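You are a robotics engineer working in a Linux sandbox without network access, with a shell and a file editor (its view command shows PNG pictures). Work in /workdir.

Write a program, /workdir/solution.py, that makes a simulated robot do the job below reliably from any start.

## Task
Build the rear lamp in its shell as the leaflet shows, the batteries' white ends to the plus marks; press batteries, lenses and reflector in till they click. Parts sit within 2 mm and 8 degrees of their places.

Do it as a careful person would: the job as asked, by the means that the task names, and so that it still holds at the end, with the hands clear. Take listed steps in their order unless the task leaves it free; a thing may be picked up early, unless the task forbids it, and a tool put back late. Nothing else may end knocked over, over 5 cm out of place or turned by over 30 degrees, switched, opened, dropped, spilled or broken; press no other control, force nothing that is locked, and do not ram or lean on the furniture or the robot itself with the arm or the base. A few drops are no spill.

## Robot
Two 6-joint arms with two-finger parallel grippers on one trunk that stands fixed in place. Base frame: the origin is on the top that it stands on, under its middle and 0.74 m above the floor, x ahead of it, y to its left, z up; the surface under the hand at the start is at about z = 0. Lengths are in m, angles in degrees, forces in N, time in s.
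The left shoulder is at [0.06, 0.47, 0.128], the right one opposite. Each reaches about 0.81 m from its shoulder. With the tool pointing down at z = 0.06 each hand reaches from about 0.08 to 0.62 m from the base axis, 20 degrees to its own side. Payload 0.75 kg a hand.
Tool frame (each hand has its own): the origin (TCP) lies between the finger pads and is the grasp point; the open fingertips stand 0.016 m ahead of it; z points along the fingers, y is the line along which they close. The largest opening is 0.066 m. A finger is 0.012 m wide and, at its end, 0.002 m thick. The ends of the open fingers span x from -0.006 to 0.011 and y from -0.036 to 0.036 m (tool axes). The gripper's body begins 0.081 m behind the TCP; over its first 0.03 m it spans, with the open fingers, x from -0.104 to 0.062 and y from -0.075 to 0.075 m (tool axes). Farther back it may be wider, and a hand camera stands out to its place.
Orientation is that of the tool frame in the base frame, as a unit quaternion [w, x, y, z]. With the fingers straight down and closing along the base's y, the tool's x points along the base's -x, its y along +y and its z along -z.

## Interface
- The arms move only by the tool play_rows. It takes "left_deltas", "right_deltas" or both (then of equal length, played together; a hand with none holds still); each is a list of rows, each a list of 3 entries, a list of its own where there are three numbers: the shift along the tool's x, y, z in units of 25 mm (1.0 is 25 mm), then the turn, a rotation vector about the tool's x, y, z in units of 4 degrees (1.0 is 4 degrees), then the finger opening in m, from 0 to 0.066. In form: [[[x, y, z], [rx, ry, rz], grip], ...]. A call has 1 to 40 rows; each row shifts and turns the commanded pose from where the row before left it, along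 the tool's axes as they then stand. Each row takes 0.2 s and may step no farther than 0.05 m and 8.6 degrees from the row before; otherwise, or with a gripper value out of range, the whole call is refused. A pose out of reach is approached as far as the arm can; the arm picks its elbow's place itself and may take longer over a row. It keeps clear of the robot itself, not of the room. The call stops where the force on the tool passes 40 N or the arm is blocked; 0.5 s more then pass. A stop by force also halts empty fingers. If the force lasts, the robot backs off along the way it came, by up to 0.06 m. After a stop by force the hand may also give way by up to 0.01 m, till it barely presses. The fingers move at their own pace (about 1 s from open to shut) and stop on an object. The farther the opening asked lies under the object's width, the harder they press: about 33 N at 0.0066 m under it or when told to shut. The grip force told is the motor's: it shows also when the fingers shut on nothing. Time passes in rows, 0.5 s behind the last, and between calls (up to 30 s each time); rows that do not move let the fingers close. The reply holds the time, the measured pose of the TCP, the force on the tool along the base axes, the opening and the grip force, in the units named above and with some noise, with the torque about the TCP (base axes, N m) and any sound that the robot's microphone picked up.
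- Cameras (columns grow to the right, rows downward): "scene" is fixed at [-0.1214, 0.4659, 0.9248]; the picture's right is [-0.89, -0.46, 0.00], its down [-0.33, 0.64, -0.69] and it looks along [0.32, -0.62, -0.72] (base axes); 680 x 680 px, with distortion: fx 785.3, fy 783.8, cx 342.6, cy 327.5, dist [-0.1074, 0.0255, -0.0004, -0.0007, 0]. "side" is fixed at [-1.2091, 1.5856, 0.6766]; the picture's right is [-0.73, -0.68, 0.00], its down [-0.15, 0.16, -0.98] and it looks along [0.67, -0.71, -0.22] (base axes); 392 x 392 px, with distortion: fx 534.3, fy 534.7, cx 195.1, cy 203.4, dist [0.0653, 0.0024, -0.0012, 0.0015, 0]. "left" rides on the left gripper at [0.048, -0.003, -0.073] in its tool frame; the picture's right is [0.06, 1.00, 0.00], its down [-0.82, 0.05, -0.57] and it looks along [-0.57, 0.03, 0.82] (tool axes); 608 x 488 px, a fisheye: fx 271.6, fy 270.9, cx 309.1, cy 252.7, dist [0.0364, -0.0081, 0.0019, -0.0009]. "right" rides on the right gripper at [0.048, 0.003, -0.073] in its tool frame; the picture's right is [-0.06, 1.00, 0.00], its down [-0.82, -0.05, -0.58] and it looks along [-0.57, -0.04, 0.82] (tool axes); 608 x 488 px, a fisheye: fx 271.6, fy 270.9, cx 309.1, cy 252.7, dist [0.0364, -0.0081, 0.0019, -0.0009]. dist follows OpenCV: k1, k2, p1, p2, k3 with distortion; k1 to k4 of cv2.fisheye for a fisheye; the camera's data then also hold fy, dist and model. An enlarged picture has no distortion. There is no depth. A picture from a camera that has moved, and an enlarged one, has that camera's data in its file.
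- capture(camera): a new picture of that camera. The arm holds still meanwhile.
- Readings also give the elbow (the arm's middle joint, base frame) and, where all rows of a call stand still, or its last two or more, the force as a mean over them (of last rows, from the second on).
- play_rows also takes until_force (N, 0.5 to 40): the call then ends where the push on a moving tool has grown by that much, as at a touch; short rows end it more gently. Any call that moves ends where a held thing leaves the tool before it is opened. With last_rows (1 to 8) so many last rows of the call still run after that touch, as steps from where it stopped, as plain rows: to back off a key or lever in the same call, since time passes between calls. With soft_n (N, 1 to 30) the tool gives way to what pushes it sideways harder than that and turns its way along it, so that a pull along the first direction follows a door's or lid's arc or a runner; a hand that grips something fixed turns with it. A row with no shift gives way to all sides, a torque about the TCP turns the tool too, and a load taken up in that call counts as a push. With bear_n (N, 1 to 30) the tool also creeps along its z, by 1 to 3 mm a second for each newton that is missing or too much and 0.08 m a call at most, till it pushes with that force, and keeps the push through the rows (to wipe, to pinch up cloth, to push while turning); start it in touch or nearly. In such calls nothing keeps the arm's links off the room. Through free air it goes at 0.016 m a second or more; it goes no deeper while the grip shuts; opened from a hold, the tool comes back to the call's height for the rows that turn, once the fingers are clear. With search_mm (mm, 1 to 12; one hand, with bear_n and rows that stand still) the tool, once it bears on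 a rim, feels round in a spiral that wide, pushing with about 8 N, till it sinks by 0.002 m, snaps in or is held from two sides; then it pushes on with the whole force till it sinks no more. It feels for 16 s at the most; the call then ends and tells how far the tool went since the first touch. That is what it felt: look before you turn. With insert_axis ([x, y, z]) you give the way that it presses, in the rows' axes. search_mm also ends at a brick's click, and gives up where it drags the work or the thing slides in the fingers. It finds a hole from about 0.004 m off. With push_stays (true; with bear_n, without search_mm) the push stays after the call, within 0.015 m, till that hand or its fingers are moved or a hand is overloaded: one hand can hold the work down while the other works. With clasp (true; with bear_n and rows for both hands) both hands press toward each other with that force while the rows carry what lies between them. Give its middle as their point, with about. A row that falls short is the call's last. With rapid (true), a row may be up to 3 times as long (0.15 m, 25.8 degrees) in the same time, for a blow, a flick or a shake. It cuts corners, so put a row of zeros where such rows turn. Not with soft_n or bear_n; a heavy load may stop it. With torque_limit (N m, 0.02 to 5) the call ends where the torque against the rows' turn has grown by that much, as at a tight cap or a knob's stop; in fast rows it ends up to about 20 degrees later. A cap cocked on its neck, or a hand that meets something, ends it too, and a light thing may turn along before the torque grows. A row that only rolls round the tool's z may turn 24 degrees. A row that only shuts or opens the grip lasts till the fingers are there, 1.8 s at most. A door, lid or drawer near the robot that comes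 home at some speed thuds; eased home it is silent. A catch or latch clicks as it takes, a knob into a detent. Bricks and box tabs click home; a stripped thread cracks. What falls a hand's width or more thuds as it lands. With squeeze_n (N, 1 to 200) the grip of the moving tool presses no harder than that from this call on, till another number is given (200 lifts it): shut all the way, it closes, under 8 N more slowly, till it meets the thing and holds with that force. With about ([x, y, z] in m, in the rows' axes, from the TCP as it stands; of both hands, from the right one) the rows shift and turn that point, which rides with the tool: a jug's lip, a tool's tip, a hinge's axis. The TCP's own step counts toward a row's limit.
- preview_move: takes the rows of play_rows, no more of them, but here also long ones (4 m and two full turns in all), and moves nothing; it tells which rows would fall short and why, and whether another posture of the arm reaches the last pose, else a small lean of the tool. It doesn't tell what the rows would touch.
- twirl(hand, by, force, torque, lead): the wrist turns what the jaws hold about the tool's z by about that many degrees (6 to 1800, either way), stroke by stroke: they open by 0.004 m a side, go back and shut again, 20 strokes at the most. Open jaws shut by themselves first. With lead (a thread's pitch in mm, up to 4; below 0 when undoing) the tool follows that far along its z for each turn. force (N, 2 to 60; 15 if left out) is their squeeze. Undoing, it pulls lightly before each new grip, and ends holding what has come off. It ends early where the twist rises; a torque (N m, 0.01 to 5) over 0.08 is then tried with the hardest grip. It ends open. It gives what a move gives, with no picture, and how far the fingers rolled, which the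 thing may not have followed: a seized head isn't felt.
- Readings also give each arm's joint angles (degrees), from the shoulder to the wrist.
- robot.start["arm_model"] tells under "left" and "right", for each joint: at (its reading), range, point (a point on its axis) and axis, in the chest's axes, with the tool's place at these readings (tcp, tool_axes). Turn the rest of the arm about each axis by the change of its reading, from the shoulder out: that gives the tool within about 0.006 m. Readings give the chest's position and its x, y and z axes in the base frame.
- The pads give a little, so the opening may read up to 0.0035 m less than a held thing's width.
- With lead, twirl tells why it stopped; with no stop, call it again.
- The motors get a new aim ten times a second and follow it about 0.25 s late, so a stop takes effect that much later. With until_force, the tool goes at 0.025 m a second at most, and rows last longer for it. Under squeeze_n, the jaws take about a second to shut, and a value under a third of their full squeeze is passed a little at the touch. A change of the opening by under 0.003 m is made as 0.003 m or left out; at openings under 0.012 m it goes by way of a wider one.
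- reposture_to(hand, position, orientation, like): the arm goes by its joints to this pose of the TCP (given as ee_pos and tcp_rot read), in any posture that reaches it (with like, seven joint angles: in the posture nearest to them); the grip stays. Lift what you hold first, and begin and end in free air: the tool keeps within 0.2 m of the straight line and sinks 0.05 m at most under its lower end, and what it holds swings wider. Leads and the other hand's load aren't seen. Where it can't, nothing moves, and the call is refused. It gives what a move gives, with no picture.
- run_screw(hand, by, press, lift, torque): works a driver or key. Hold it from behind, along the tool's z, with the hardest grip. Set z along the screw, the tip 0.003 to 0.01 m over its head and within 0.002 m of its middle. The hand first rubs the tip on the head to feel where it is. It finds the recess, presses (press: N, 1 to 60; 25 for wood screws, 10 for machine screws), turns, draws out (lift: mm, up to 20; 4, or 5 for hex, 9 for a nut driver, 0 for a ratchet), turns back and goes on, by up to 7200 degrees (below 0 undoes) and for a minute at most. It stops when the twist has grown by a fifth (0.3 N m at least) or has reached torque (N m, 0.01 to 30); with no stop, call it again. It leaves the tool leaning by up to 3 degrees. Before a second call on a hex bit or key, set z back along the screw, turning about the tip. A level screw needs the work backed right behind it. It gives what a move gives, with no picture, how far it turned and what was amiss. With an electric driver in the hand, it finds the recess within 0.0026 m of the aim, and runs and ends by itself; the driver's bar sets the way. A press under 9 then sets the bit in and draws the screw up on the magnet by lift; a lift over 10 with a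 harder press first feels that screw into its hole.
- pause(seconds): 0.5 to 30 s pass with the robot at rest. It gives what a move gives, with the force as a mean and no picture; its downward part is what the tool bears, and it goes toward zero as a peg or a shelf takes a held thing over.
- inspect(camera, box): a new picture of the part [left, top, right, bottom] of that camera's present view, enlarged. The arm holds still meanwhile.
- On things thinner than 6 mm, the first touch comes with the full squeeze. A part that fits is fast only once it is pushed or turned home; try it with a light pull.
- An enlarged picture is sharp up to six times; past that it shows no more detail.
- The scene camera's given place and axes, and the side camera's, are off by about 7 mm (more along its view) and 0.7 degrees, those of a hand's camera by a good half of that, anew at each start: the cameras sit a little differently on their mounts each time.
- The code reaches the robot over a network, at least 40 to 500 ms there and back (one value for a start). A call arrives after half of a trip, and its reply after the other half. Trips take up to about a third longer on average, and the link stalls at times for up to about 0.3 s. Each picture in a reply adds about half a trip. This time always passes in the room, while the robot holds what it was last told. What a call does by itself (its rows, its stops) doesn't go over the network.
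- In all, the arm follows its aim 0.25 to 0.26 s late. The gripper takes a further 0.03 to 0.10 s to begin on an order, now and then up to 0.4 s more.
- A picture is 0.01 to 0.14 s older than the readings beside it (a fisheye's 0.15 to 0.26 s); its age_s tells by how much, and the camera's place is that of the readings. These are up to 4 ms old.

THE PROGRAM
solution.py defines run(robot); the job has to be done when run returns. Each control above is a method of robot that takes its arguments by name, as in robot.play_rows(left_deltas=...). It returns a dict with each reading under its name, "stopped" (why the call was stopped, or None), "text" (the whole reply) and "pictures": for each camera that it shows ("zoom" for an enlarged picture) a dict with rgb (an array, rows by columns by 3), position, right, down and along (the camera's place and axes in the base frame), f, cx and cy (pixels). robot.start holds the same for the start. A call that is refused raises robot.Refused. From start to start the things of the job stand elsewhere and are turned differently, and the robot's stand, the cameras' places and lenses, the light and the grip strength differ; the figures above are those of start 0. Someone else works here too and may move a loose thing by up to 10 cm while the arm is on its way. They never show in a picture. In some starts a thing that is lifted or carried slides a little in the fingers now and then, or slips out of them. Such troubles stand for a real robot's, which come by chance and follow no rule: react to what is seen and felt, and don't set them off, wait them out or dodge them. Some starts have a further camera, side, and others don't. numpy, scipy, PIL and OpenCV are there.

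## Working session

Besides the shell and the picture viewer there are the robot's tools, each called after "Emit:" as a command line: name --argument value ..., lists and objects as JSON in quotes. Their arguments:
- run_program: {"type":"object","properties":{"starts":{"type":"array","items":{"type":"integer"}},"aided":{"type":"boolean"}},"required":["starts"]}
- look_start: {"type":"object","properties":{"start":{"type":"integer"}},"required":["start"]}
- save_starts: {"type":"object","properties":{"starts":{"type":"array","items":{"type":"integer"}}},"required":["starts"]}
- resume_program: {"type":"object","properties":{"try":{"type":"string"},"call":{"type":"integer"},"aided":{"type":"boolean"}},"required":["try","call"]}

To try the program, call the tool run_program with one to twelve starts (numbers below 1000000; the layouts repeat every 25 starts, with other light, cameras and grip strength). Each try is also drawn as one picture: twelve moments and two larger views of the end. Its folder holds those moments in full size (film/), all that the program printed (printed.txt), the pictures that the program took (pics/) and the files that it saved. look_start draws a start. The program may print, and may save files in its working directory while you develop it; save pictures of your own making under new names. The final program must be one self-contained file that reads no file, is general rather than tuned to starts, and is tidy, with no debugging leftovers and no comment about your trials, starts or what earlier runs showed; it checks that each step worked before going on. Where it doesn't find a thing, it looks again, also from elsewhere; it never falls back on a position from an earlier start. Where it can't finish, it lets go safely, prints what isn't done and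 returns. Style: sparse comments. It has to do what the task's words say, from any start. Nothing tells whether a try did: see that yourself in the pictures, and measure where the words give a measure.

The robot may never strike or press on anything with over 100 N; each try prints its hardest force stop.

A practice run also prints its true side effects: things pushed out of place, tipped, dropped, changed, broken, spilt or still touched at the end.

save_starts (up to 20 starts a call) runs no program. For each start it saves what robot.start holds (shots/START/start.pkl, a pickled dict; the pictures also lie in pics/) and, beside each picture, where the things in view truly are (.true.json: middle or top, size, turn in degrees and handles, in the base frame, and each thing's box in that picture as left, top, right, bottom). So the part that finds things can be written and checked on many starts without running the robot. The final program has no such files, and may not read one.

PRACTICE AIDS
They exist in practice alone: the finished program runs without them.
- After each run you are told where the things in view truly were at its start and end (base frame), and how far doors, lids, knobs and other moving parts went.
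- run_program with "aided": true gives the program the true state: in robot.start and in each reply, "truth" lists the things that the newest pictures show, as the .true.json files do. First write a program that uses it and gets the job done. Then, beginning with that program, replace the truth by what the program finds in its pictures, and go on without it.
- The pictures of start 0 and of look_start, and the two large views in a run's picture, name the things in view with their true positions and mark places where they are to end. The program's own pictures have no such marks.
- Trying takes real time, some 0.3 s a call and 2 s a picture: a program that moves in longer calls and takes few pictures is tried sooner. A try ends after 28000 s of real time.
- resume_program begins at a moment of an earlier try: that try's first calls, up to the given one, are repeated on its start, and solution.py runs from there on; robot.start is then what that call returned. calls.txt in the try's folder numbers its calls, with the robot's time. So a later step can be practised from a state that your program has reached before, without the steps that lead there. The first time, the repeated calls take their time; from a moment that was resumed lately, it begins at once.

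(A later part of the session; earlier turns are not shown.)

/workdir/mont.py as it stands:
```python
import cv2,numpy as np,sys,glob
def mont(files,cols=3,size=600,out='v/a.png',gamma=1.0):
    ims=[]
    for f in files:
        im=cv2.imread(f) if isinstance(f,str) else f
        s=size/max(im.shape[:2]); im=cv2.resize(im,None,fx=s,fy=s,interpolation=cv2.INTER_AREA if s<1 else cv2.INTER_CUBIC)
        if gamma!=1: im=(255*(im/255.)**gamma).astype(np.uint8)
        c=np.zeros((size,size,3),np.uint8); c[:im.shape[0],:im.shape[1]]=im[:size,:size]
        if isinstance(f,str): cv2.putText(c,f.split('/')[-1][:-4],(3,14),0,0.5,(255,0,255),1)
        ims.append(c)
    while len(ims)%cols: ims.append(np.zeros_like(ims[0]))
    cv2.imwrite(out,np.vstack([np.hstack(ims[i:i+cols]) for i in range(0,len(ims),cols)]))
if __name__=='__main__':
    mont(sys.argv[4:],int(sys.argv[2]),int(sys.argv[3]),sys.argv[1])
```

```bash
cd /workdir && awk '$1>=76 && $1<=141' runs/027_start2/log.txt | grep -v preview | cut -c1-170
```

```text
 76   ways [(0.31, [-0.0, -1.0, 0.0]), (0.13, [0.0, 1.0, -0.0])]
 76 battery [ 370.83 -372.13    6.28] cost 0.04 tilt 1.09
 77   over 0.70 [-0.07  0.03  0.18  0.44 -0.02  0.19]
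 77   at [-0.54  0.39 -1.24 -0.13  0.23  0.43] [0.6 0.5 3.8]
 77   at [ 0.42 -0.14  1.4  -0.02 -0.17 -0.09] [-1.  -0.8  2.1]
 77   at [ 1.04 -0.4   0.01  0.06 -0.12 -0.56] [ 5.4  2.1 -4.1]
 77   at [ 0.27  0.   -0.1   0.16  0.05 -0.25] [-3.6 -1.3  0.4]
 77   width 9.10 33.20 [-0.51  0.2  -0.48  0.19  0.23  0.23]
 78   held 0.66 [-0.31  0.03 -0.32  0.01 -0.22  0.14]
 78   held 0.66 [-0.31  0.03 -0.33  0.01 -0.22  0.14]
 78   held 0.66 [-0.31  0.03 -0.33  0.01 -0.22  0.14]
 79   shell 0.80 [ 0.22 -0.02  0.02  0.06 -0.01 -0.01]
 80   held 0.73 [0.23 0.   0.33 0.   2.53 0.29]
 80   held 0.68 [ 0.02  0.04  1.19  0.01 -0.25  0.38]
 80   held 0.68 [ 0.02  0.03  1.19  0.01 -0.26  0.38]
 80     low 20.51 [-0.76 -2.35  2.3   0.21 -0.05] [ 0.4 -0.4  3. ]
 80     low 16.26 [-1.48 -1.3   0.12  0.04 -0.01] [-4.4 -3.5  0.1]
 80     low 14.56 [-0.5  -0.81  0.02  0.05  0.21] [-4.2 -5.   0.7]
 81   shell 0.80 [ 0.37  0.15 -0.19  0.07 -0.01 -0.05]
 82   held 0.73 [-0.   -0.03  0.06 -0.   -0.01  0.01]
 82   held 0.68 [-0.08 -0.06  0.61 -0.01 -2.35 -0.15]
 82   held 0.68 [-0.09 -0.06  0.61 -0.01 -2.36 -0.15]
 82     low 14.72 [-0.66 -0.99 -0.01  0.04  0.25] [-4.2 -5.   0.7]
 82     low 12.69 [-0.26  0.31 -0.06  0.03  0.24] [-3.6 -4.9  0.7]
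 82     low 10.35 [-0.1   0.15 -0.02 -0.09  0.03] [-1.6  0.1  3.2]
 82     low 8.74 [-0.22 -0.22 -0.04 -0.05 -0.05] [-0.3  0.1  3.8]
 82     low 8.74 [-0.22 -0.22 -0.04 -0.05 -0.05] [-0.3  0.1  3.8]
 82     low 6.05 [-0.18 -0.28 -0.04 -0.05 -0.04] [-1.2 -0.3  1.8]
 82     low 4.56 [ 0.29 -0.16  0.03 -0.08 -0.14] [-0.1 -0.3  3.9]
 82     low 3.32 [ 0.48 -0.    0.1  -0.15 -0.13] [0.5 0.  6.7]
 82     low 2.16 [ 0.54 -0.01  0.05 -0.11 -0.  ] [-1.8 -1.7  9.3]
 82     low 1.32 [ 0.11 -0.08  0.01  0.   -0.13] [0.6 0.1 6.4]
 83   held 0.67 [ 0.67  0.07 -0.59  0.01 -1.33 -0.14]
 83   held 0.67 [ 0.7   0.07 -0.65  0.01 -1.27 -0.13]
 83   held 0.67 [ 0.71  0.07 -0.66  0.01 -1.26 -0.13]
 83   engaged [0.01 0.25 1.02] [0.18 0.61 1.88]
 83     low 1.32 [0. 0. 0. 0. 0.] [0.6 0.1 6.4]
 83    REPLY ['heard: snap'] None
 83     low -0.14 [-0.07  0.24 -0.09  0.11  0.15] [-4.1 -2.7  8.5]
 84   shell 0.84 [ 0.46  0.15  0.01 -0.03  0.1   0.09]
 85   fitted 0.78 [-0.03 -0.21  0.08 -2.71 -0.   -0.42] battery
 85   fitted 0.79 [-0.06 -0.23  0.15 -3.26  0.   -0.67] battery
 86   ways [(0.31, [-0.0, -1.0, 0.0]), (0.11, [-0.0, 1.0, -0.1])]
 86 battery [ 215.46 -359.49   12.48] cost 1.49 tilt 15.51
 87   over 0.62 [-0.18  0.41  0.98 -2.13  0.   -0.02]
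 87   at [-1.34  0.95 -1.65  0.27  0.09  0.08] [-0.6  0.9  3.4]
 87   at [-0.9  -1.08  0.67 -0.14  0.17  0.  ] [-0.7  0.9  2.1]
 87   at [-0.93 -0.82 -1.12 -0.5   0.26 -0.04] [ 3.7  5.  -2.9]
 87   at [ 0.46  0.15 -0.8  -0.18 -0.08 -0.02] [ 0.5 -0.4  2.5]
 87   at [ 1.01  0.27  0.14  0.14 -0.26  0.14] [-3.5 -3.8  1.9]
 87   at [-0.15 -1.19 -0.69 -0.21  0.18  0.03] [ 0.8  1.2 -4.4]
 87   width 9.10 32.80 [-0.32  0.15  0.69 -0.1  -0.08 -0.33]
 88   held 0.70 [-0.01  0.1   0.2  -0.08 -0.02  0.42]
 88   held 0.70 [-0.01  0.1   0.21 -0.08 -0.04  0.42]
 88   held 0.70 [-0.01  0.1   0.21 -0.08 -0.04  0.42]
 89   shell 0.79 [ 0.34  0.33 -0.05 -0.03  0.06 -0.04]
 90   held 0.77 [ 0.1   0.   -0.35 -0.   -0.31  0.02]
 90   held 0.77 [ 0.11  0.   -0.36 -0.   -0.3   0.02]
 90   held 0.77 [ 0.11  0.   -0.36 -0.   -0.3   0.02]
 90     low 22.59 [-1.76 -0.75 -0.17  0.23  0.4 ] [0.5 0.8 3.9]
 90     low 18.15 [-1.86 -1.02 -0.47  0.33 -0.06] [-1.5 -2.4  2.1]
 90     low 15.11 [-0.17  1.25  0.14 -0.02 -0.17] [1.  1.  1.9]
 91   shell 0.78 [ 0.48  0.48 -0.01 -0.01  0.04  0.06]
 92   held 0.75 [ 0.01 -0.    0.    0.02  0.06 -0.06]
 92   held 0.75 [ 0.01 -0.   -0.01  0.02  0.05 -0.06]
 92   held 0.75 [-0.   -0.    0.01  0.02  0.01 -0.07]
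 92     low 15.07 [-0.27  1.12  0.05 -0.   -0.2 ] [1.  1.  1.9]
 92     low 12.86 [-0.29  1.13  0.08 -0.01 -0.18] [1.  1.3 2.4]
 92     low 10.19 [-0.44 -0.07  0.03  0.08 -0.17] [1.6 1.8 2.7]
 92     low 9.35 [ 0.04  0.16  0.14  0.   -0.12] [-0.5 -0.2  3.9]
 92     low 9.35 [ 0.04  0.16  0.14  0.   -0.12] [-0.5 -0.2  3.9]
 92     low 7.46 [ 0.53  0.31  0.16 -0.09  0.18] [1.1 0.8 6.7]
 92     low 7.27 [ 0.62  0.3   0.15 -0.09  0.18] [-0.4 -0.5  6.5]
 92     low 6.06 [ 0.8   0.54  0.2  -0.15  0.3 ] [-0.6  0.2  8.5]
 92     low 5.81 [ 0.57  0.46 -0.07 -0.08 -0.12] [-4.2 -6.2  5.5]
 92     low 3.79 [ 0.31  0.35 -0.04 -0.1  -0.3 ] [ 0.8 -0.7  6.6]
 92     low 2.29 [-0.    0.13 -0.1   0.17  0.03] [-2.  -2.7 11.3]
 92     low 2.73 [-0.05  0.03  0.21 -0.03  0.05] [ 5.4  5.  -2. ]
 92     low 2.44 [-0.13  0.13  0.22 -0.11  0.05] [-2.2 -3.1  6.8]
 92     low 2.34 [ 0.02  0.2  -0.07 -0.29 -0.1 ] [-6.3 -8.6  9. ]
 92     low 2.33 [ 0.11  0.08 -0.13 -0.18 -0.07] [-5.1 -6.7  6.3]
 92     low 2.29 [ 0.03  0.07 -0.05 -0.02 -0.05] [-1.3 -2.9  9.6]
 93   held 0.71 [-0.05 -0.04  0.24  0.03 -4.8  -0.14]
 93   held 0.71 [-0.11 -0.05  0.35  0.03 -5.27 -0.17]
 93   held 0.71 [-0.12 -0.05  0.36  0.03 -5.32 -0.17]
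 93   engaged [0.06 1.04 3.68] [0.07 0.06 2.04]
 94   shell 0.30 [ 2.74  1.94  4.17  0.03  0.06 -0.07]
 94   shell 0.47 [ 7.03  0.6   0.31 -0.09 -0.09  0.23]
 95   held 0.73 [-0.07 -0.02  0.11 -0.01 -0.56  0.01]
 95   held 0.73 [-0.09 -0.02  0.13 -0.01 -0.63  0.  ]
 95   held 0.73 [-0.09 -0.02  0.13 -0.01 -0.64  0.  ]
 95     low 22.01 [-1.93  0.49  0.79  0.16  0.09] [-4.2 -6.3 -0.8]
 95     low 20.17 [-1.67  0.3   0.15  0.15 -0.  ] [-4.5 -5.7 -0.5]
 95     low 18.00 [-0.11  0.18 -0.    0.2   0.  ] [-3.5 -5.5  0.1]
 95     low 14.91 [-0.21 -1.03 -0.22 -0.14  0.08] [-2.9 -3.8  0.4]
 96   shell 0.31 [ 5.61  2.08  1.56  0.01  0.   -0.61]
 96       ODD [('boar', [15, 0, 7], 6), ('cup', [15, -22, 10], 6), ('cup', [15, 22, 5], 6), ('butt', [15, 1, 15], 6)]
 96   shell 0.40 [12.5   2.97  1.59 -0.36 -0.05  2.65]
 97   held 0.74 [-0.    0.    0.03 -0.   -0.04  0.01]
 97   held 0.74 [-0.    0.    0.03 -0.   -0.03  0.01]
 97   held 0.74 [-0.    0.    0.03 -0.   -0.03  0.01]
 97     low 20.72 [-0.31 -0.28 -0.02 -0.12 -0.47] [ 3.   3.7 -3.9]
 97     low 19.33 [-0.46  0.78  0.21  0.13  0.21] [-0.4 -1.4  2.9]
 97     low 17.33 [-0.18  1.4   0.26  0.11  0.28] [-0.2  0.5  2.1]
 97     low 15.32 [ 0.01  0.25 -0.06 -0.13 -0.25] [-0.1 -1.8  1.4]
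 98   shell 0.21 [-2.45 -0.94 -5.81 -0.01  0.02  1.16]
 98       ODD [('boar', [14, 1, 6], 7), ('cup', [15, -21, 8], 7), ('cup', [14, 22, 4], 7), ('butt', [15, 1, 14], 7)]
 98   shell 0.31 [11.03  4.63  5.64 -0.12  0.04  1.71]
 98 TROUBLE the shell is not to be seen
 99   held 0.68 [-0.07  0.01  0.21  0.    0.05  0.  ]
 99   held 0.68 [-0.07  0.01  0.21  0.    0.02  0.  ]
 99   held 0.68 [-0.07  0.01  0.22  0.    0.01  0.  ]
 99     low 14.08 [ 1.64 -0.39  0.26 -0.32  0.02] [0.7 0.6 3.9]
 99     low 11.70 [ 0.77 -0.18  0.06 -0.16  0.14] [0.5 0.3 4.6]
 99     low 9.88 [ 0.25  0.55  0.1  -0.21  0.16] [ 0.8 -0.2  4. ]
 99     low 7.35 [ 0.42 -0.5   0.05 -0.07 -0.17] [-0.5  0.3  3.6]
 99     low 4.49 [-0.07 -0.42 -0.17  0.19 -0.21] [ 0.6 -0.5  3.3]
 99     low 3.29 [ 0.81  0.23  0.19 -0.09  0.13] [0.3 1.4 3.4]
 99     low 0.97 [ 0.42 -0.5  -0.24 -0.12  0.08] [0.3 0.6 2.4]
 99     low -0.73 [ 0.39 -0.16 -0.08 -0.07  0.08] [1.4 3.1 5.3]
100   shell 0.40 [ 3.77 -0.67  0.12 -0.01 -0.    1.32]
100       ODD []
100   shell 0.80 [7.2  3.1  7.19 0.06 0.01 1.35]
100   fitted 0.69 [-0.22 -0.37 -0.33  0.   -0.23  0.05] circuit board
100   fitted 0.69 [-0.2  -0.37 -0.35  0.02 -0.41  0.06] circuit board
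101   shell 0.32 [ 3.75  0.38 -0.72 -0.07  0.02  1.2 ]
101   shell 0.78 [ 7.06  3.08  7.09 -0.1  -0.07  1.22]
102   fitted 0.86 [-0.23  0.11  0.03  0.07  0.23  0.  ] mirror cup
102   fitted 0.86 [-0.25  0.11  0.05  0.08  0.26  0.  ] mirror cup
103   shell 0.39 [ 3.56 -0.66  1.55 -0.07  0.04  1.3 ]
103   shell 0.80 [ 7.46  3.14  7.09  0.05 -0.1   1.34]
104   fitted 0.87 [-0.5  -0.11  0.18  0.06  0.42  0.  ] mirror cup
104   fitted 0.86 [-0.48 -0.11  0.16  0.03  0.35  0.  ] mirror cup
105   shell 0.23 [ 0.69 -0.63 -0.06  0.07  0.01  0.55]
105   shell 0.80 [ 7.33  2.94  7.11  0.12 -0.02  1.34]
106   fitted 0.71 [ 0.08  0.09  0.47 -0.05 -0.07  0.  ] button
106   fitted 0.71 [ 0.02  0.09  0.59 -0.06 -0.09  0.  ] button
107   ways [(0.27, [0.0, -1.0, 0.0]), (0.1, [-0.0, 1.0, -0.0])]
107 battery [ 215.8  -360.47   11.94] cost 1.51 tilt 15.59
108   over 0.61 [-0.13  0.78  1.51 -2.08 -0.    0.04]
108   at [-0.65  0.72 -1.64  0.27  0.11 -0.11] [0.5 0.4 4.3]
108   at [ 0.65  0.45  0.51  0.01  0.02 -0.19] [1.4 2.1 1.5]
108   width 9.10 32.50 [ 0.83  0.68  0.63  0.1  -0.04 -0.15]
109   held 0.68 [-0.02  0.08  0.1  -0.06  0.08  0.34]
109   held 0.69 [-0.03  0.09  0.1  -0.06  0.08  0.33]
109   held 0.69 [-0.03  0.09  0.1  -0.06  0.07  0.33]
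110   shell 0.39 [ 3.91 -1.66 -2.43 -0.01  0.01  1.22]
110   shell 0.75 [7.1  3.51 6.93 0.02 0.07 1.24]
111   held 0.73 [ 0.09  0.02 -0.26 -0.01 -0.12  0.04]
111   held 0.73 [ 0.1   0.02 -0.27 -0.01 -0.1   0.04]
111   held 0.73 [ 0.1   0.02 -0.27 -0.01 -0.09  0.04]
111     low 21.06 [-0.2  -0.18 -0.17  0.02  0.04] [ 1.2  0.7 -2.5]
111     low 18.46 [-0.42  0.11 -0.2   0.09  0.09] [-0.9 -1.6  3. ]
111     low 15.85 [-0.44  0.24 -0.15  0.07  0.09] [0.9 1.1 3.5]
111     low 14.33 [-0.28 -0.05 -0.1   0.07  0.09] [-0.2  0.6  2.6]
112   shell 0.38 [ 3.83 -0.28  0.57  0.01  0.03  1.22]
112   shell 0.78 [7.28 3.28 6.88 0.17 0.03 1.31]
113   held 0.76 [ 0.03 -0.   -0.07 -0.   -0.    0.01]
113   held 0.75 [ 0.03 -0.   -0.08 -0.    0.01  0.01]
113   held 0.75 [ 0.03 -0.   -0.07 -0.    0.01  0.01]
113     low 14.41 [-0.42  0.21 -0.25  0.11  0.01] [-0.2  0.6  2.6]
113     low 8.57 [-0.48 -1.32 -0.04  0.11  0.17] [2.4 3.2 1.3]
113     low 18.48 [-0.27  0.96  0.24 -0.05 -0.02] [ 2.2  1.5 -5.7]
113     low 18.32 [-0.33  1.16  0.17 -0.1   0.19] [0.1 0.3 2.2]
113     low 16.23 [-0.76  0.85  0.23 -0.1   0.28] [0.5 0.2 3.4]
113     low 13.89 [-0.8   0.55  0.2  -0.11 -0.15] [-0.6  0.3  2.8]
113     low 9.41 [-0.94 -1.54 -0.59  0.13 -0.11] [-3.1 -4.3  0.8]
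113     low 6.98 [-0.41 -0.93 -0.08  0.07  0.05] [1.8 1.9 1.2]
113     low 6.98 [-0.41 -0.93 -0.08  0.07  0.05] [1.8 1.9 1.2]
113     low 5.59 [-0.76 -1.54 -0.27  0.1  -0.45] [-2.2 -3.2  2.8]
113     low 4.42 [-0.15  0.34  0.16  0.04 -0.08] [-0.6 -2.3  4.5]
113     low 3.85 [ 0.04  0.63  0.06 -0.08  0.15] [-2.  -2.4  8. ]
113     low 3.26 [ 0.12  0.42  0.07 -0.09  0.15] [-1.2 -2.   4.2]
113     low 2.98 [-0.03  0.19 -0.11  0.04  0.12] [-1.1 -2.4  7.9]
113     low 2.88 [ 0.53  0.68  0.06 -0.25 -0.03] [ 4.2  4.3 -1.3]
113    REPLY ['heard: snap'] None
113     low 1.03 [ 0.55  0.93  0.3  -0.31  0.36] [2.7 2.7 6.6]
113     low 1.03 [0. 0. 0. 0. 0.] [2.7 2.7 6.6]
114   shell 0.40 [ 4.45  0.59 -0.21 -0.06 -0.03  1.14]
114   shell 0.79 [ 7.9   4.2   6.97  0.   -0.13  1.13]
114   fitted 0.68 [-0.12 -0.36 -0.32 -0.03 -0.29  0.3 ] circuit board
114   fitted 0.68 [-0.1  -0.37 -0.34 -0.03 -0.49  0.3 ] circuit board
115   shell 0.33 [ 4.66  1.72 -1.02 -0.04 -0.07  1.11]
115   shell 0.80 [ 7.83  4.4   7.32 -0.14  0.05  1.09]
116   fitted 0.86 [-0.23  0.02 -0.11  0.01  0.09  0.  ] mirror cup
116   fitted 0.86 [-0.23  0.02 -0.11  0.01  0.09  0.  ] mirror cup
117   shell 0.41 [ 4.11  0.45  1.23 -0.04  0.01  1.19]
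117   shell 0.79 [ 7.94  4.28  6.99  0.07 -0.03  1.17]
118   fitted 0.87 [-0.59 -0.17  0.05  0.15  0.47  0.  ] mirror cup
118   fitted 0.87 [-0.63 -0.18  0.11  0.13  0.51  0.  ] mirror cup
119   shell 0.25 [ 0.97  0.83 -0.21 -0.08 -0.01  0.76]
119   shell 0.80 [ 8.    4.41  7.16 -0.01 -0.13  1.15]
120   fitted 0.70 [-0.24 -0.09  0.58  0.19  0.31  0.  ] button
120   fitted 0.69 [-0.33 -0.09  0.78  0.2   0.28  0.  ] button
121   shell 0.33 [1.75 1.98 3.62 0.07 0.02 1.22]
121   shell 0.73 [8.06 4.56 7.12 0.01 0.09 1.17]
122   fitted 0.81 [-0.11 -0.03  0.52  1.46 -0.   -0.17] battery
122   fitted 0.82 [-0.12 -0.02  0.55  1.78  0.   -0.01] battery
123   ways [(0.19, [-0.0, -0.1, 1.0])]
123 lamp lens [127.31 -47.25  12.8 ] cost 1.02 tilt 16.06
124   over 0.58 [-0.58  0.16 -0.63 -0.12  0.74 -0.03]
124   at [ 0.69  1.08 -0.18  0.12 -0.21 -0.22] [-0.5  0.   2.8]
124   at [-0.4   0.39  0.11  0.07  0.04  0.22] [-1.1 -2.4  1. ]
124   width 23.10 33.00 [-0.37  0.06  0.3   0.05  0.21  0.27]
125   held 0.63 [ 0.01 -0.17 -0.09  0.75 -0.61 -0.05]
125   held 0.63 [ 0.01 -0.17 -0.09  0.75 -0.62 -0.05]
125   held 0.62 [ 0.01 -0.16 -0.09  0.75 -0.62 -0.06]
126   shell 0.20 [-0.03  0.24 -0.48  0.01  0.01  0.15]
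126   shell 0.78 [7.74 4.58 7.52 0.15 0.01 1.25]
127   held 0.64 [-0.03 -0.33 -0.04  0.58 -0.38  0.19]
127   held 0.64 [-0.02 -0.32 -0.03  0.58 -0.41  0.2 ]
127   held 0.64 [-0.02 -0.32 -0.03  0.57 -0.42  0.2 ]
127     low 29.21 [-1.34 -0.52  0.14 -0.02 -0.15] [-6.4 -4.7 -0.6]
127     low 26.96 [ 0.59 -0.25 -0.08  0.14 -0.18] [-3.7 -4.3  0.6]
127     low 23.52 [ 0.5   0.01  0.21 -0.03 -0.05] [ 0.4 -0.1  1.8]
128   shell 0.48 [ 4.92  1.13 -3.24 -0.    0.    1.21]
128   shell 0.82 [ 7.79  4.22  6.61 -0.01  0.02  1.18]
129   held 0.73 [-0.02  0.04 -0.03  0.22  0.1   0.13]
129   held 0.73 [-0.02  0.04 -0.03  0.22  0.1   0.13]
129   held 0.73 [-0.02  0.04 -0.03  0.22  0.1   0.13]
129     low 24.46 [ 0.36  0.39  0.28 -0.28 -0.05] [ 0.4 -0.1  1.8]
129     low 23.98 [ 0.43  0.6   0.21 -0.33  0.19] [-3.9 -3.9 -0.2]
129     low 21.42 [ 0.31  1.49  0.28 -0.16 -0.21] [-2.5 -2.9  1.7]
129     low 18.51 [ 0.39  1.1   0.3  -0.09  0.17] [-0.1  0.   2.6]
129     low 14.20 [-0.02 -1.57 -0.35  0.09 -0.3 ] [-0.8 -2.   0.8]
129     low 11.97 [-0.63 -0.98 -0.33  0.42  0.17] [-2.1 -1.9  2.3]
129     low 9.00 [-0.59  0.94  0.24 -0.03 -0.06] [1.8 2.  1.7]
129     low 9.00 [-0.59  0.94  0.24 -0.03 -0.06] [1.8 2.  1.7]
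129     low 7.31 [-0.77  0.85  0.31 -0.11  0.03] [-0.1 -1.2  2.1]
129     low 5.49 [ 0.46 -0.29  0.05 -0.05 -0.03] [-5.2 -6.1  0.3]
129     low 3.22 [ 0.37 -0.13 -0.12  0.06  0.06] [-2.6 -2.5  2. ]
129     low 1.53 [ 0.45  0.07 -0.13  0.07 -0.04] [-1.3 -1.1  2.4]
129     low 1.01 [ 1.07  0.44  0.01 -0.25  0.26] [ 3.5  5.  10.1]
130   held 0.71 [-0.09  0.04 -1.02 -0.09 -1.52 -0.04]
130   held 0.71 [-0.09  0.05 -1.03 -0.11 -1.54 -0.03]
130   held 0.71 [-0.09  0.04 -1.03 -0.09 -1.53 -0.04]
130   engaged [0.48 0.74 2.97] [1.07 0.51 1.97]
130       ODD [('cup', [12, 22, 8], 0)]
130     low 1.01 [0. 0. 0. 0. 0.] [ 3.5  5.  10.1]
130     low 0.93 [ 0.15  0.13  0.02 -0.14  0.09] [ 2.4  3.8 12.7]
130     low 0.72 [ 0.36  0.25  0.09 -0.24  0.2 ] [ 0.9  1.5 15.1]
130     low 0.57 [ 0.47  0.29  0.22 -0.28  0.25] [ 0.3  2.4 15.9]
130     low 0.75 [ 1.44  1.21  0.35 -0.25  0.26] [-7.3 -6.9 14.6]
130     low 0.66 [ 1.53  1.29  0.28 -0.2   0.25] [-4.8 -4.5 15.7]
130     low 0.44 [ 1.62  1.39  0.33 -0.22  0.19] [ 0.3 -0.1 22.9]
130    REPLY ['heard: snap'] None
130     low -0.42 [ 1.43  1.09  0.21 -0.19  0.14] [-2.7 -3.3 20.9]
131   shell 0.21 [-0.76  1.22 -2.02 -0.03  0.   -0.01]
131       ODD [('cup', [12, 22, 7], 0)]
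131   shell 0.61 [10.73  5.95  7.04 -0.03 -0.04  1.53]
131   fitted 0.71 [-0.02 -0.03  0.18  0.07 -0.41  0.04] lamp lens
131   fitted 0.72 [ 0.01 -0.03  0.17  0.08 -0.5   0.04] lamp lens
132   ways [(0.3, [-0.0, -0.0, 1.0])]
132 reflector [412.38 -97.09  13.67] cost 0.14 tilt 0.98
133   over 0.74 [-0.51  0.92  0.54  0.21  0.86  0.11]
133   at [-0.56  0.43  1.03  0.16 -0.14 -0.03] [-1.2  0.1  1.2]
133   at [-1.    0.71  0.82  0.2  -0.02  0.02] [ 4.5  5.  -2.4]
133   at [ 0.3   0.43  2.78 -0.08 -0.11  0.09] [ 5.2  6.  -3.7]
133   at [ 0.91 -0.25  0.85 -0.03  0.03  0.21] [ 1.9  1.6 -4.8]
133   at [-0.22  0.59  0.37 -0.03  0.06  0.12] [-5.1 -3.7 -1.5]
133   width 23.00 32.60 [-2.11 -0.21 -1.95 -0.08  0.35  0.09]
134   held 0.73 [ 0.48 -0.08 -1.05 -0.11  1.11  0.15]
134   held 0.74 [ 0.49 -0.06 -1.1  -0.15  1.16  0.16]
134   held 0.74 [ 0.49 -0.06 -1.11 -0.15  1.17  0.16]
135   shell 0.25 [ 0.11  0.12 -0.33  0.    0.02  0.18]
135   shell 0.47 [-0.9   4.55 -1.53 -0.45 -0.02  1.21]
136   held 0.72 [ 0.24  0.03 -0.83  0.02 -0.16 -0.06]
136   held 0.72 [ 0.24  0.04 -0.84  0.01 -0.17 -0.05]
136   held 0.72 [ 0.24  0.04 -0.84  0.01 -0.16 -0.05]
136     low 31.12 [-0.13 -2.35 -0.05 -0.05 -0.44] [-2.8 -3.2 -2.2]
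136     low 31.09 [ 0.25 -0.34  0.18 -0.28  0.05] [-4.  -3.6  1.1]
136     low 28.93 [ 1.03  2.3   0.35 -0.07  0.01] [-4.8 -3.7 -0.1]
136     low 27.24 [ 0.34  1.1   0.2  -0.08  0.37] [0.7 1.2 2. ]
136     low 25.36 [-0.7   0.08  0.13  0.05  0.35] [0.4 0.5 2.9]
137   shell 0.35 [-1.07  1.25 -0.86  0.01  0.01  1.73]
137   shell 0.52 [-1.31  4.19 -1.6  -0.33  0.03  1.42]
138   held 0.73 [ 0.01  0.03  0.   -0.11 -0.02 -0.01]
138   held 0.73 [ 0.01  0.03 -0.   -0.11 -0.02 -0.01]
138   held 0.73 [ 0.01  0.03  0.   -0.11 -0.02 -0.01]
138     low 25.41 [-0.3   0.52  0.02  0.11  0.15] [0.4 0.5 2.9]
138     low 24.03 [ 0.34  1.08  0.16 -0.08 -0.12] [-0.3 -0.3  5.2]
138     low 23.12 [-0.07  0.91  0.19 -0.12 -0.26] [2.6 1.6 5.3]
138     low 22.48 [-0.05  0.99 -0.03 -0.33 -0.21] [-1.7 -0.3  9.4]
138     low 22.33 [ 0.44  0.76 -0.06  0.31  0.07] [-4.9 -4.   2. ]
138     low 21.90 [0.98 1.39 0.16 0.01 0.05] [ 1.2  1.2 12. ]
138     low 22.17 [ 0.57  0.59  0.07 -0.21  0.07] [ 5.9  6.5 -1.3]
138     low 21.78 [ 0.57  0.74  0.21 -0.37 -0.27] [1.4 2.8 9.4]
138     low 21.96 [ 0.78  0.82  0.14 -0.34 -0.26] [-4.6 -5.4  2.3]
138     low 21.20 [-0.29 -0.   -0.12 -0.01 -0.19] [-1.2 -1.1 10.6]
138     low 21.20 [-0.29 -0.   -0.12 -0.01 -0.19] [-1.2 -1.1 10.6]
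138     low 21.11 [-0.22 -0.08  0.15  0.29  0.38] [-1.9 -1.2  9.3]
138     low 20.98 [-0.28  0.02 -0.1   0.04  0.32] [-2.1 -1.6  9.4]
138     low 20.77 [-0.37  0.04 -0.09  0.02  0.18] [-2.3 -1.9 10.3]
139   shell 0.36 [-1.78  1.02 -0.63  0.02  0.01  1.76]
139       ODD []
139   shell 0.42 [-2.38  3.78 -2.3  -0.26 -0.04  2.11]
140   held 0.67 [-1.37  0.03 -0.17 -0.13 -2.64  0.02]
140   held 0.65 [-1.05  0.01 -0.19 -0.07 -3.09  0.03]
140   held 0.67 [-1.38  0.03 -0.15 -0.13 -2.69  0.02]
140     low 31.90 [ 0.52  0.4   2.44  0.15 -0.76] [ 0.3  0.7 -5.6]
140     low 30.60 [ 1.03  0.81  0.4  -0.16 -0.08] [-5.3 -4.9 -1.7]
140     low 28.76 [ 0.32 -0.7  -0.25 -0.08  0.28] [-1.4 -1.2  2.6]
140     low 26.95 [ 0.4  -0.16  0.09 -0.03  0.07] [0.6 0.  3.5]
140     low 25.36 [ 0.28 -0.26  0.04  0.02  0.08] [0.1 0.2 3. ]
141   shell 0.27 [-0.53  0.95 -1.06 -0.02  0.01  1.73]
141   shell 0.34 [-0.94  0.75 -1.6  -0.36 -0.01  2.03]
141 TROUBLE the shell is not to be seen
```

View /workdir/runs/027_start2/film.png

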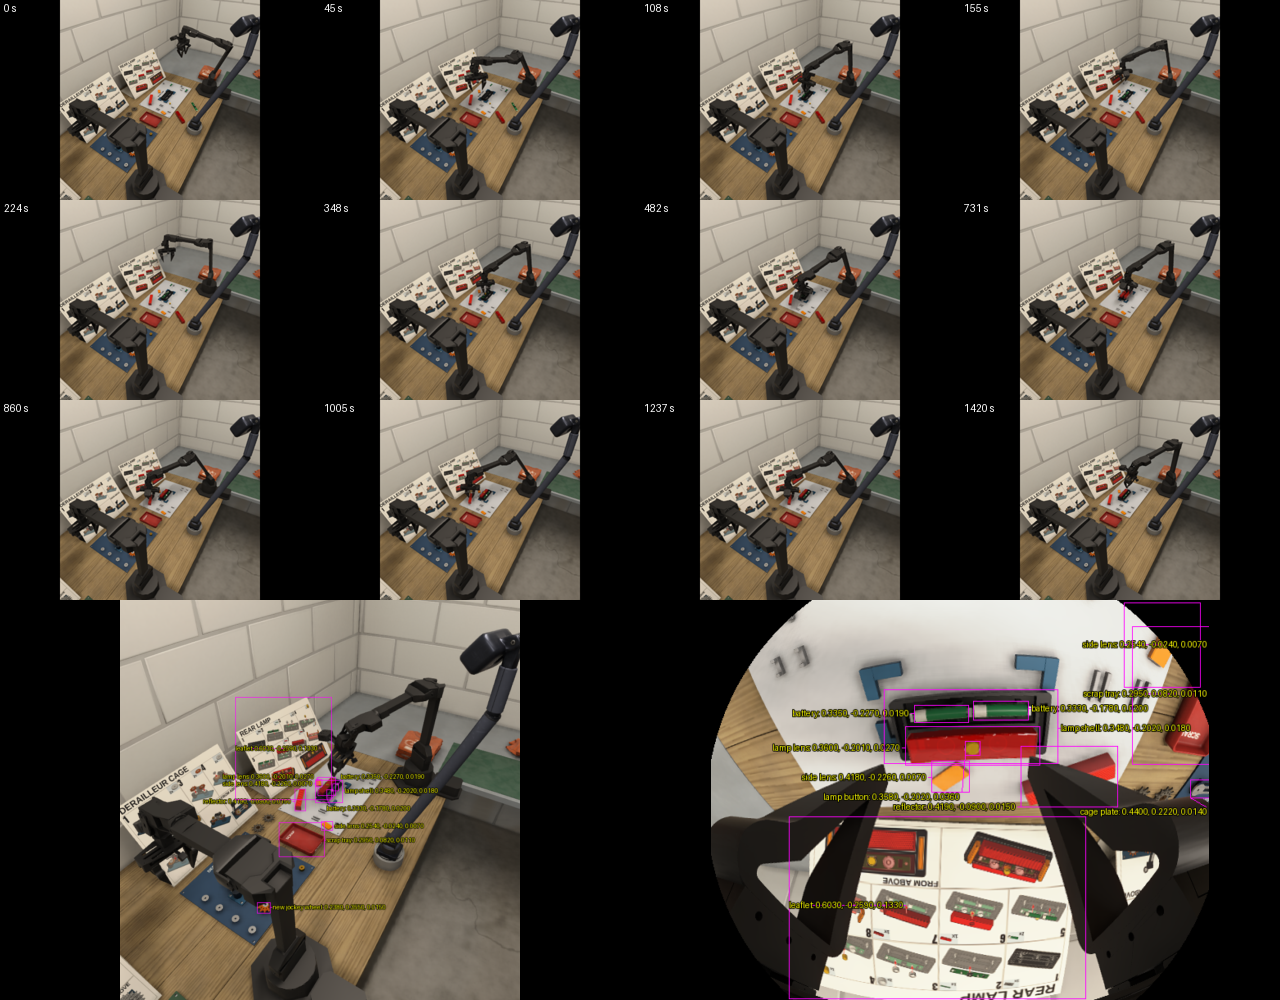

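```bash
cd /workdir && cat src/d_kin.py | sed -n 45,99p; cat src/b_fit.py | sed -n 100,196p; grep -n "body.shell" src/*.py | cut -c1-150
```

```text
            step = np.linalg.solve(Jt @ J + 1e-3 * np.eye(6), Jt @ miss[..., None])[..., 0]
            q = q + step * 20 / np.maximum(abs(step).max(-1, keepdims=True), 20)
        return q, abs(miss).max(-1) < 0.05

    def reach(self, T):
        """The elbow-up postures that reach T, and how far they keep from the joints' limits and the straight wrist."""
        q = np.tile(READY, T.shape[:-2] + (1,))
        out = T[..., :3, 3] - 200 * T[..., :3, 2] - self.points[0]
        q[..., 0] = np.degrees(np.arctan2(out[..., 1], out[..., 0]))
        q[..., 5] = rotvec(self.forward(q)[..., :3, :3].swapaxes(-1, -2) @ T[..., :3, :3])[..., 2]
        q, reached = self.solve(T, q)
        q = wrap(q)
        room = np.minimum(q - self.limits[:, 0], self.limits[:, 1] - q).min(-1)
        return q, np.where(reached, np.minimum(room, np.minimum(q[..., 4] - 15, q[..., 2] - 18)), -90)


class Body:
    """The arm as it truly is: joint offsets, camera mount and the shell's place, from views of the shell."""

    DOUBT = np.array([2.5] * 6 + [4, 4, 4, 0.8, 0.8, 0.8] + [40, 40, 2, 0.2, 0.2, 10])

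    def __init__(self, joints, mount):
        self.chain, self.given_mount, self.mount = joints, mount, mount
        self.offset, self.views = np.zeros(6), []
        self.shell = self.first_shell = None
        self.fingers = inv(mount) @ pose(FINGERTIPS)

    def camera(self, q):
        return self.chain.forward(q + self.offset) @ self.mount

    def grip(self, q):
        return self.camera(q) @ self.fingers

    def reach(self, G):
        q, room = self.chain.reach(G @ inv(self.mount @ self.fingers))
        return q - self.offset, room

    def solve(self, G, q):
        q, reached = self.chain.solve(G @ inv(self.mount @ self.fingers), q + self.offset)
        return q - self.offset, reached

    def learn(self, q, seen):
        """Takes in a view: the shell's pose in the camera's frame at the posture q."""
        self.views.append((q, seen))
        qs, seen = (np.array(column) for column in zip(*self.views))

        def misses(x):
            x = x * self.DOUBT
            found = self.chain.forward(qs + x[:6]) @ self.given_mount @ twist(x[6:12]) @ seen
            miss = apart(found, self.first_shell @ twist(x[12:])) / np.repeat([0.5, 0.25], 3)
            return np.r_[(miss / (1 + (miss ** 2).mean(1, keepdims=True) / 9) ** 0.25).ravel(), x / self.DOUBT]

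        x = least_squares(misses, np.zeros(18), method='lm').x * self.DOUBT
        self.offset, self.mount = x[:6], self.given_mount @ twist(x[6:12])
        self.shell = self.first_shell @ twist(x[12:])

    def inside(self, uv, margin=3):
        return np.all((uv > margin) & (uv < np.array(self.rgb.shape[1::-1]) - 1 - margin), axis=-1)

    def across(self, uv, normal, reach):
        """Edge strength along each normal, from -reach to reach pixels."""
        steps = np.arange(-reach, reach + 1)
        along = normal[:, ::-1] * [1, -1]
        gx = gy = 0
        for side in (-1.5, 0, 1.5):
            at = ((uv + side * along)[:, None] + steps[:, None] * normal[:, None]).astype(np.float32)
            gx, gy = (total + cv2.remap(s, at[..., 0], at[..., 1], cv2.INTER_LINEAR) / 3
                      for total, s in zip((gx, gy), self.slopes))
        nx, ny = normal.T[..., None, None]
        return norm(gx * nx + gy * ny, axis=2), norm(gx * ny - gy * nx, axis=2)


def visible_edges(shape, T, view, covers):
    """The edges of a shape at T (camera frame) that are in the picture, and how each moves across with T."""
    eye = inv(T)[:3, 3]
    rows = shape.edges(eye)
    points = carry(T, rows[:, :3])
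    keep = (points[:, 2] > 5) & view.inside(view.pixels(points))
    rows, points = rows[keep], points[keep]
    keep = ~shape.hides(rows[:, :3], eye)
    for cover, where, grow in covers:
        back = inv(where)
        keep &= ~cover.hides(carry(back, points), back[:3, 3], grow)
    rows, points = rows[keep], points[keep]
    uv = view.pixels(points)
    tangent = view.pixels(points + 0.1 * rows[:, 3:6] @ T[:3, :3].T) - uv
    normal = unit(tangent)[:, ::-1] * [1, -1]
    weight = rows[:, 6] * np.minimum(1, norm(tangent, axis=1) * points[:, 2] / (0.1 * view.f))
    pull = np.c_[normal * view.f, -(normal * (uv - view.centre)).sum(1)] / points[:, 2:] @ T[:3, :3]
    return uv, normal, weight, np.c_[pull, np.radians(np.cross(rows[:, :3], pull))]


def edge_peaks(view, uv, normal, reach):
    """The place and the merit of the edges that cross each normal."""
    g, askew = view.across(uv, normal, reach + 1)
    before, mid, after = g[:, :-2], g[:, 1:-1], g[:, 2:]
    clean = np.maximum(mid - 0.7 * askew[:, 1:-1] - 0.004, 0)
    merit = np.where((mid > before) & (mid >= after), clean / (clean + 0.025), 0)
    place = np.arange(-reach, reach + 1) + np.clip(0.5 * (before - after) / np.minimum(before - 2 * mid + after, -1e-9), -1, 1)
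    best = np.argsort(-merit, axis=1)[:, :max(3, reach // 3)]
    return np.take_along_axis(place, best, 1), np.take_along_axis(merit, best, 1)


def anneal(place, merit, weight, J, d, centre, widths):
    """Draws the pose steps d (one a row, in units of doubt) onto the edge peaks; centre is the guess."""
    for width in widths:
        gap = place - (d @ J.T)[..., None]
        like = merit * np.exp(-0.5 * (gap / width) ** 2)
        share = like / (like.sum(2, keepdims=True) + 0.15)
        w = share.sum(2) * weight / width ** 2
        H = (w[:, None] * J.T) @ J + 4 * np.eye(6)
        push = ((share * gap).sum(2) * weight / width ** 2) @ J + 4 * (centre - d)
        d = d + np.linalg.solve(H, push[..., None])[..., 0]
    gap = place - (d @ J.T)[..., None]
    return d, (merit * np.exp(-0.5 * (gap / widths[-1]) ** 2)).max(2) @ weight


def doubt(spread, frame=np.eye(4)):
    """How far off a guess may be (mm, degrees) along and about the axes of a frame, given in the shape's own."""
    R, p = frame[:3, :3], frame[:3, 3]
    return np.block([[R, np.radians(np.cross(p, R.T).T)], [0 * R, R]]) * spread


def fit(shape, view, guess, doubts, covers=(), tries=1500):
    """The pose of a shape near the guess, and the share of its edges that the picture bears out."""
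    T, rng, gone = inv(view.camera) @ guess, np.random.default_rng(0), np.zeros(6)
    covers = [(cover, inv(view.camera) @ where, grow) for cover, where, grow in covers]
    for stage in range(3):
        uv, normal, weight, J = visible_edges(shape, T, view, covers)
        if len(uv) < 12:
            return guess, 0.0
        J = J @ doubts
        if stage == 0:
            reach = int(np.clip(2.5 * np.percentile(norm(J, axis=1), 75), 6, 70))
            place, merit = edge_peaks(view, uv, normal, reach)
            blur = max(1.5, reach / 14)
            table = (merit[..., None] * np.exp(-0.5 * ((np.arange(-reach - 1, reach + 2) - place[..., None]) / blur) ** 2)).max(1)
            table[:, [0, -1]] = 0
            d = rng.normal(size=(tries, 6)) * rng.uniform(0.2, 1.2, (tries, 1))
            for spread in (0.3, 0.12, 0):
                at = np.clip(np.rint(d @ J.T).astype(int) + reach + 1, 0, 2 * reach + 2)
                d = d[np.argsort(-(table[np.arange(len(J)), at] @ weight))[:30]]
                if spread:
                    d = np.r_[d, np.repeat(d, tries // 60, 0) + rng.normal(size=(30 * (tries // 60), 6)) * spread]
            d, widths = d[::3], np.geomspace(1.3 * blur, 1.2, 7)
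        else:
            place, merit = edge_peaks(view, uv, normal, 6)
            d, widths = np.zeros((1, 6)), (1.6, 1.2, 1.0, 0.9, 0.9)
        d, score = anneal(place, merit, weight, J, d, -gone, widths)
        best = np.argmax(score - ((d + gone) ** 2).sum(1))
        T, gone = T @ twist(doubts @ d[best]), gone + d[best]
    return view.camera @ T, score[best] / weight.sum()
src/f_plan.py:37:        return [Part(step.kind, self.body.shell @ step.seat, room=2) for step in self.steps if step.placed]
src/f_plan.py:46:        if self.body.shell is not None:
src/f_plan.py:47:            x, y, z = np.moveaxis(carry(inv(self.body.shell), points), -1, 0)
src/f_plan.py:55:        return self.body.shell[0, 3] + 190
src/f_plan.py:144:            others.append(Box(self.body.shell @ BOARD_SEAT, (-5.9, -5.9, 0), (5.9, 5.9, 11.6), 6))
src/h_job.py:47:        parts = [(p.kind.shape, self.shell @ inv(self.body.shell) @ p.T, 0.3) for p in self.plan.fitted]
src/h_job.py:54:        view = self.arm.look(carry(self.body.shell, [(42 * x, 81 * y, 5) for x, y in CORNERS]))
src/h_job.py:55:        self.shell, best = self.body.shell, 0
src/h_job.py:58:            T, score = fit(FIXTURE, view, self.body.shell, wide * doubt((spread, spread, spread, tilt, tilt, 0.4 * spread)), covers, 3
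src/h_job.py:61:            note('  shell', score, untwist(inv(self.body.shell) @ T))  #D
src/h_job.py:75:                self.plan.gaze(body.shell[:3, 3], 170, pitch, yaw)
src/h_job.py:82:        self.plan.fixed = [Box(body.shell, (x - a, y - b, 0), (x + a, y + b, top), 2) for x, y, a, b, top in STANDS]
src/h_job.py:84:            self.plan.go(pose(carry(body.shell, place), hand_down(0)))
src/h_job.py:97:        shell = self.body.shell
src/h_job.py:256:        shell, room = self.body.shell, norm(part.high - part.low) / 2 + 12
src/h_job.py:312:        self.plan.go(shifted(self.body.shell @ seat, (kind.hover + 2) * Z) @ inv(self.held))
src/h_job.py:333:        self.plan.gaze(carry(self.body.shell, seat[:3, 3]), 150, 15, yaw)
src/h_job.py:343:                least, best = score + 0.06, Part(kind, self.body.shell @ inv(self.shell) @ T, score)
src/h_job.py:350:        T, kind = inv(self.body.shell) @ part.T, part.kind
src/h_job.py:358:        G = pose((*part.middle[:2], top), self.body.shell[:3, :3] @ hand_down(yaw))
src/h_job.py:373:        kind, goal = step.kind, self.body.shell @ step.seat
src/h_job.py:376:        in_shell = (abs(carry(inv(self.body.shell), part.middle)[:2]) < (30, 69)).all()
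src/h_job.py:412:                later.seat = pose((*carry(inv(self.body.shell) @ part.T, seat[:3, 3])[:2], later.seat[2, 3]))
```

```bash
cd /workdir && python3 mont.py v/a.png 4 400 runs/027_start2/o093.jpg runs/027_start2/o094.jpg runs/027_start2/o096.jpg runs/027_start2/o098.jpg runs/027_start2/o100.jpg runs/027_start2/o131.jpg runs/027_start2/o135.jpg runs/027_start2/o141.jpg
```

```text
(no output)
```

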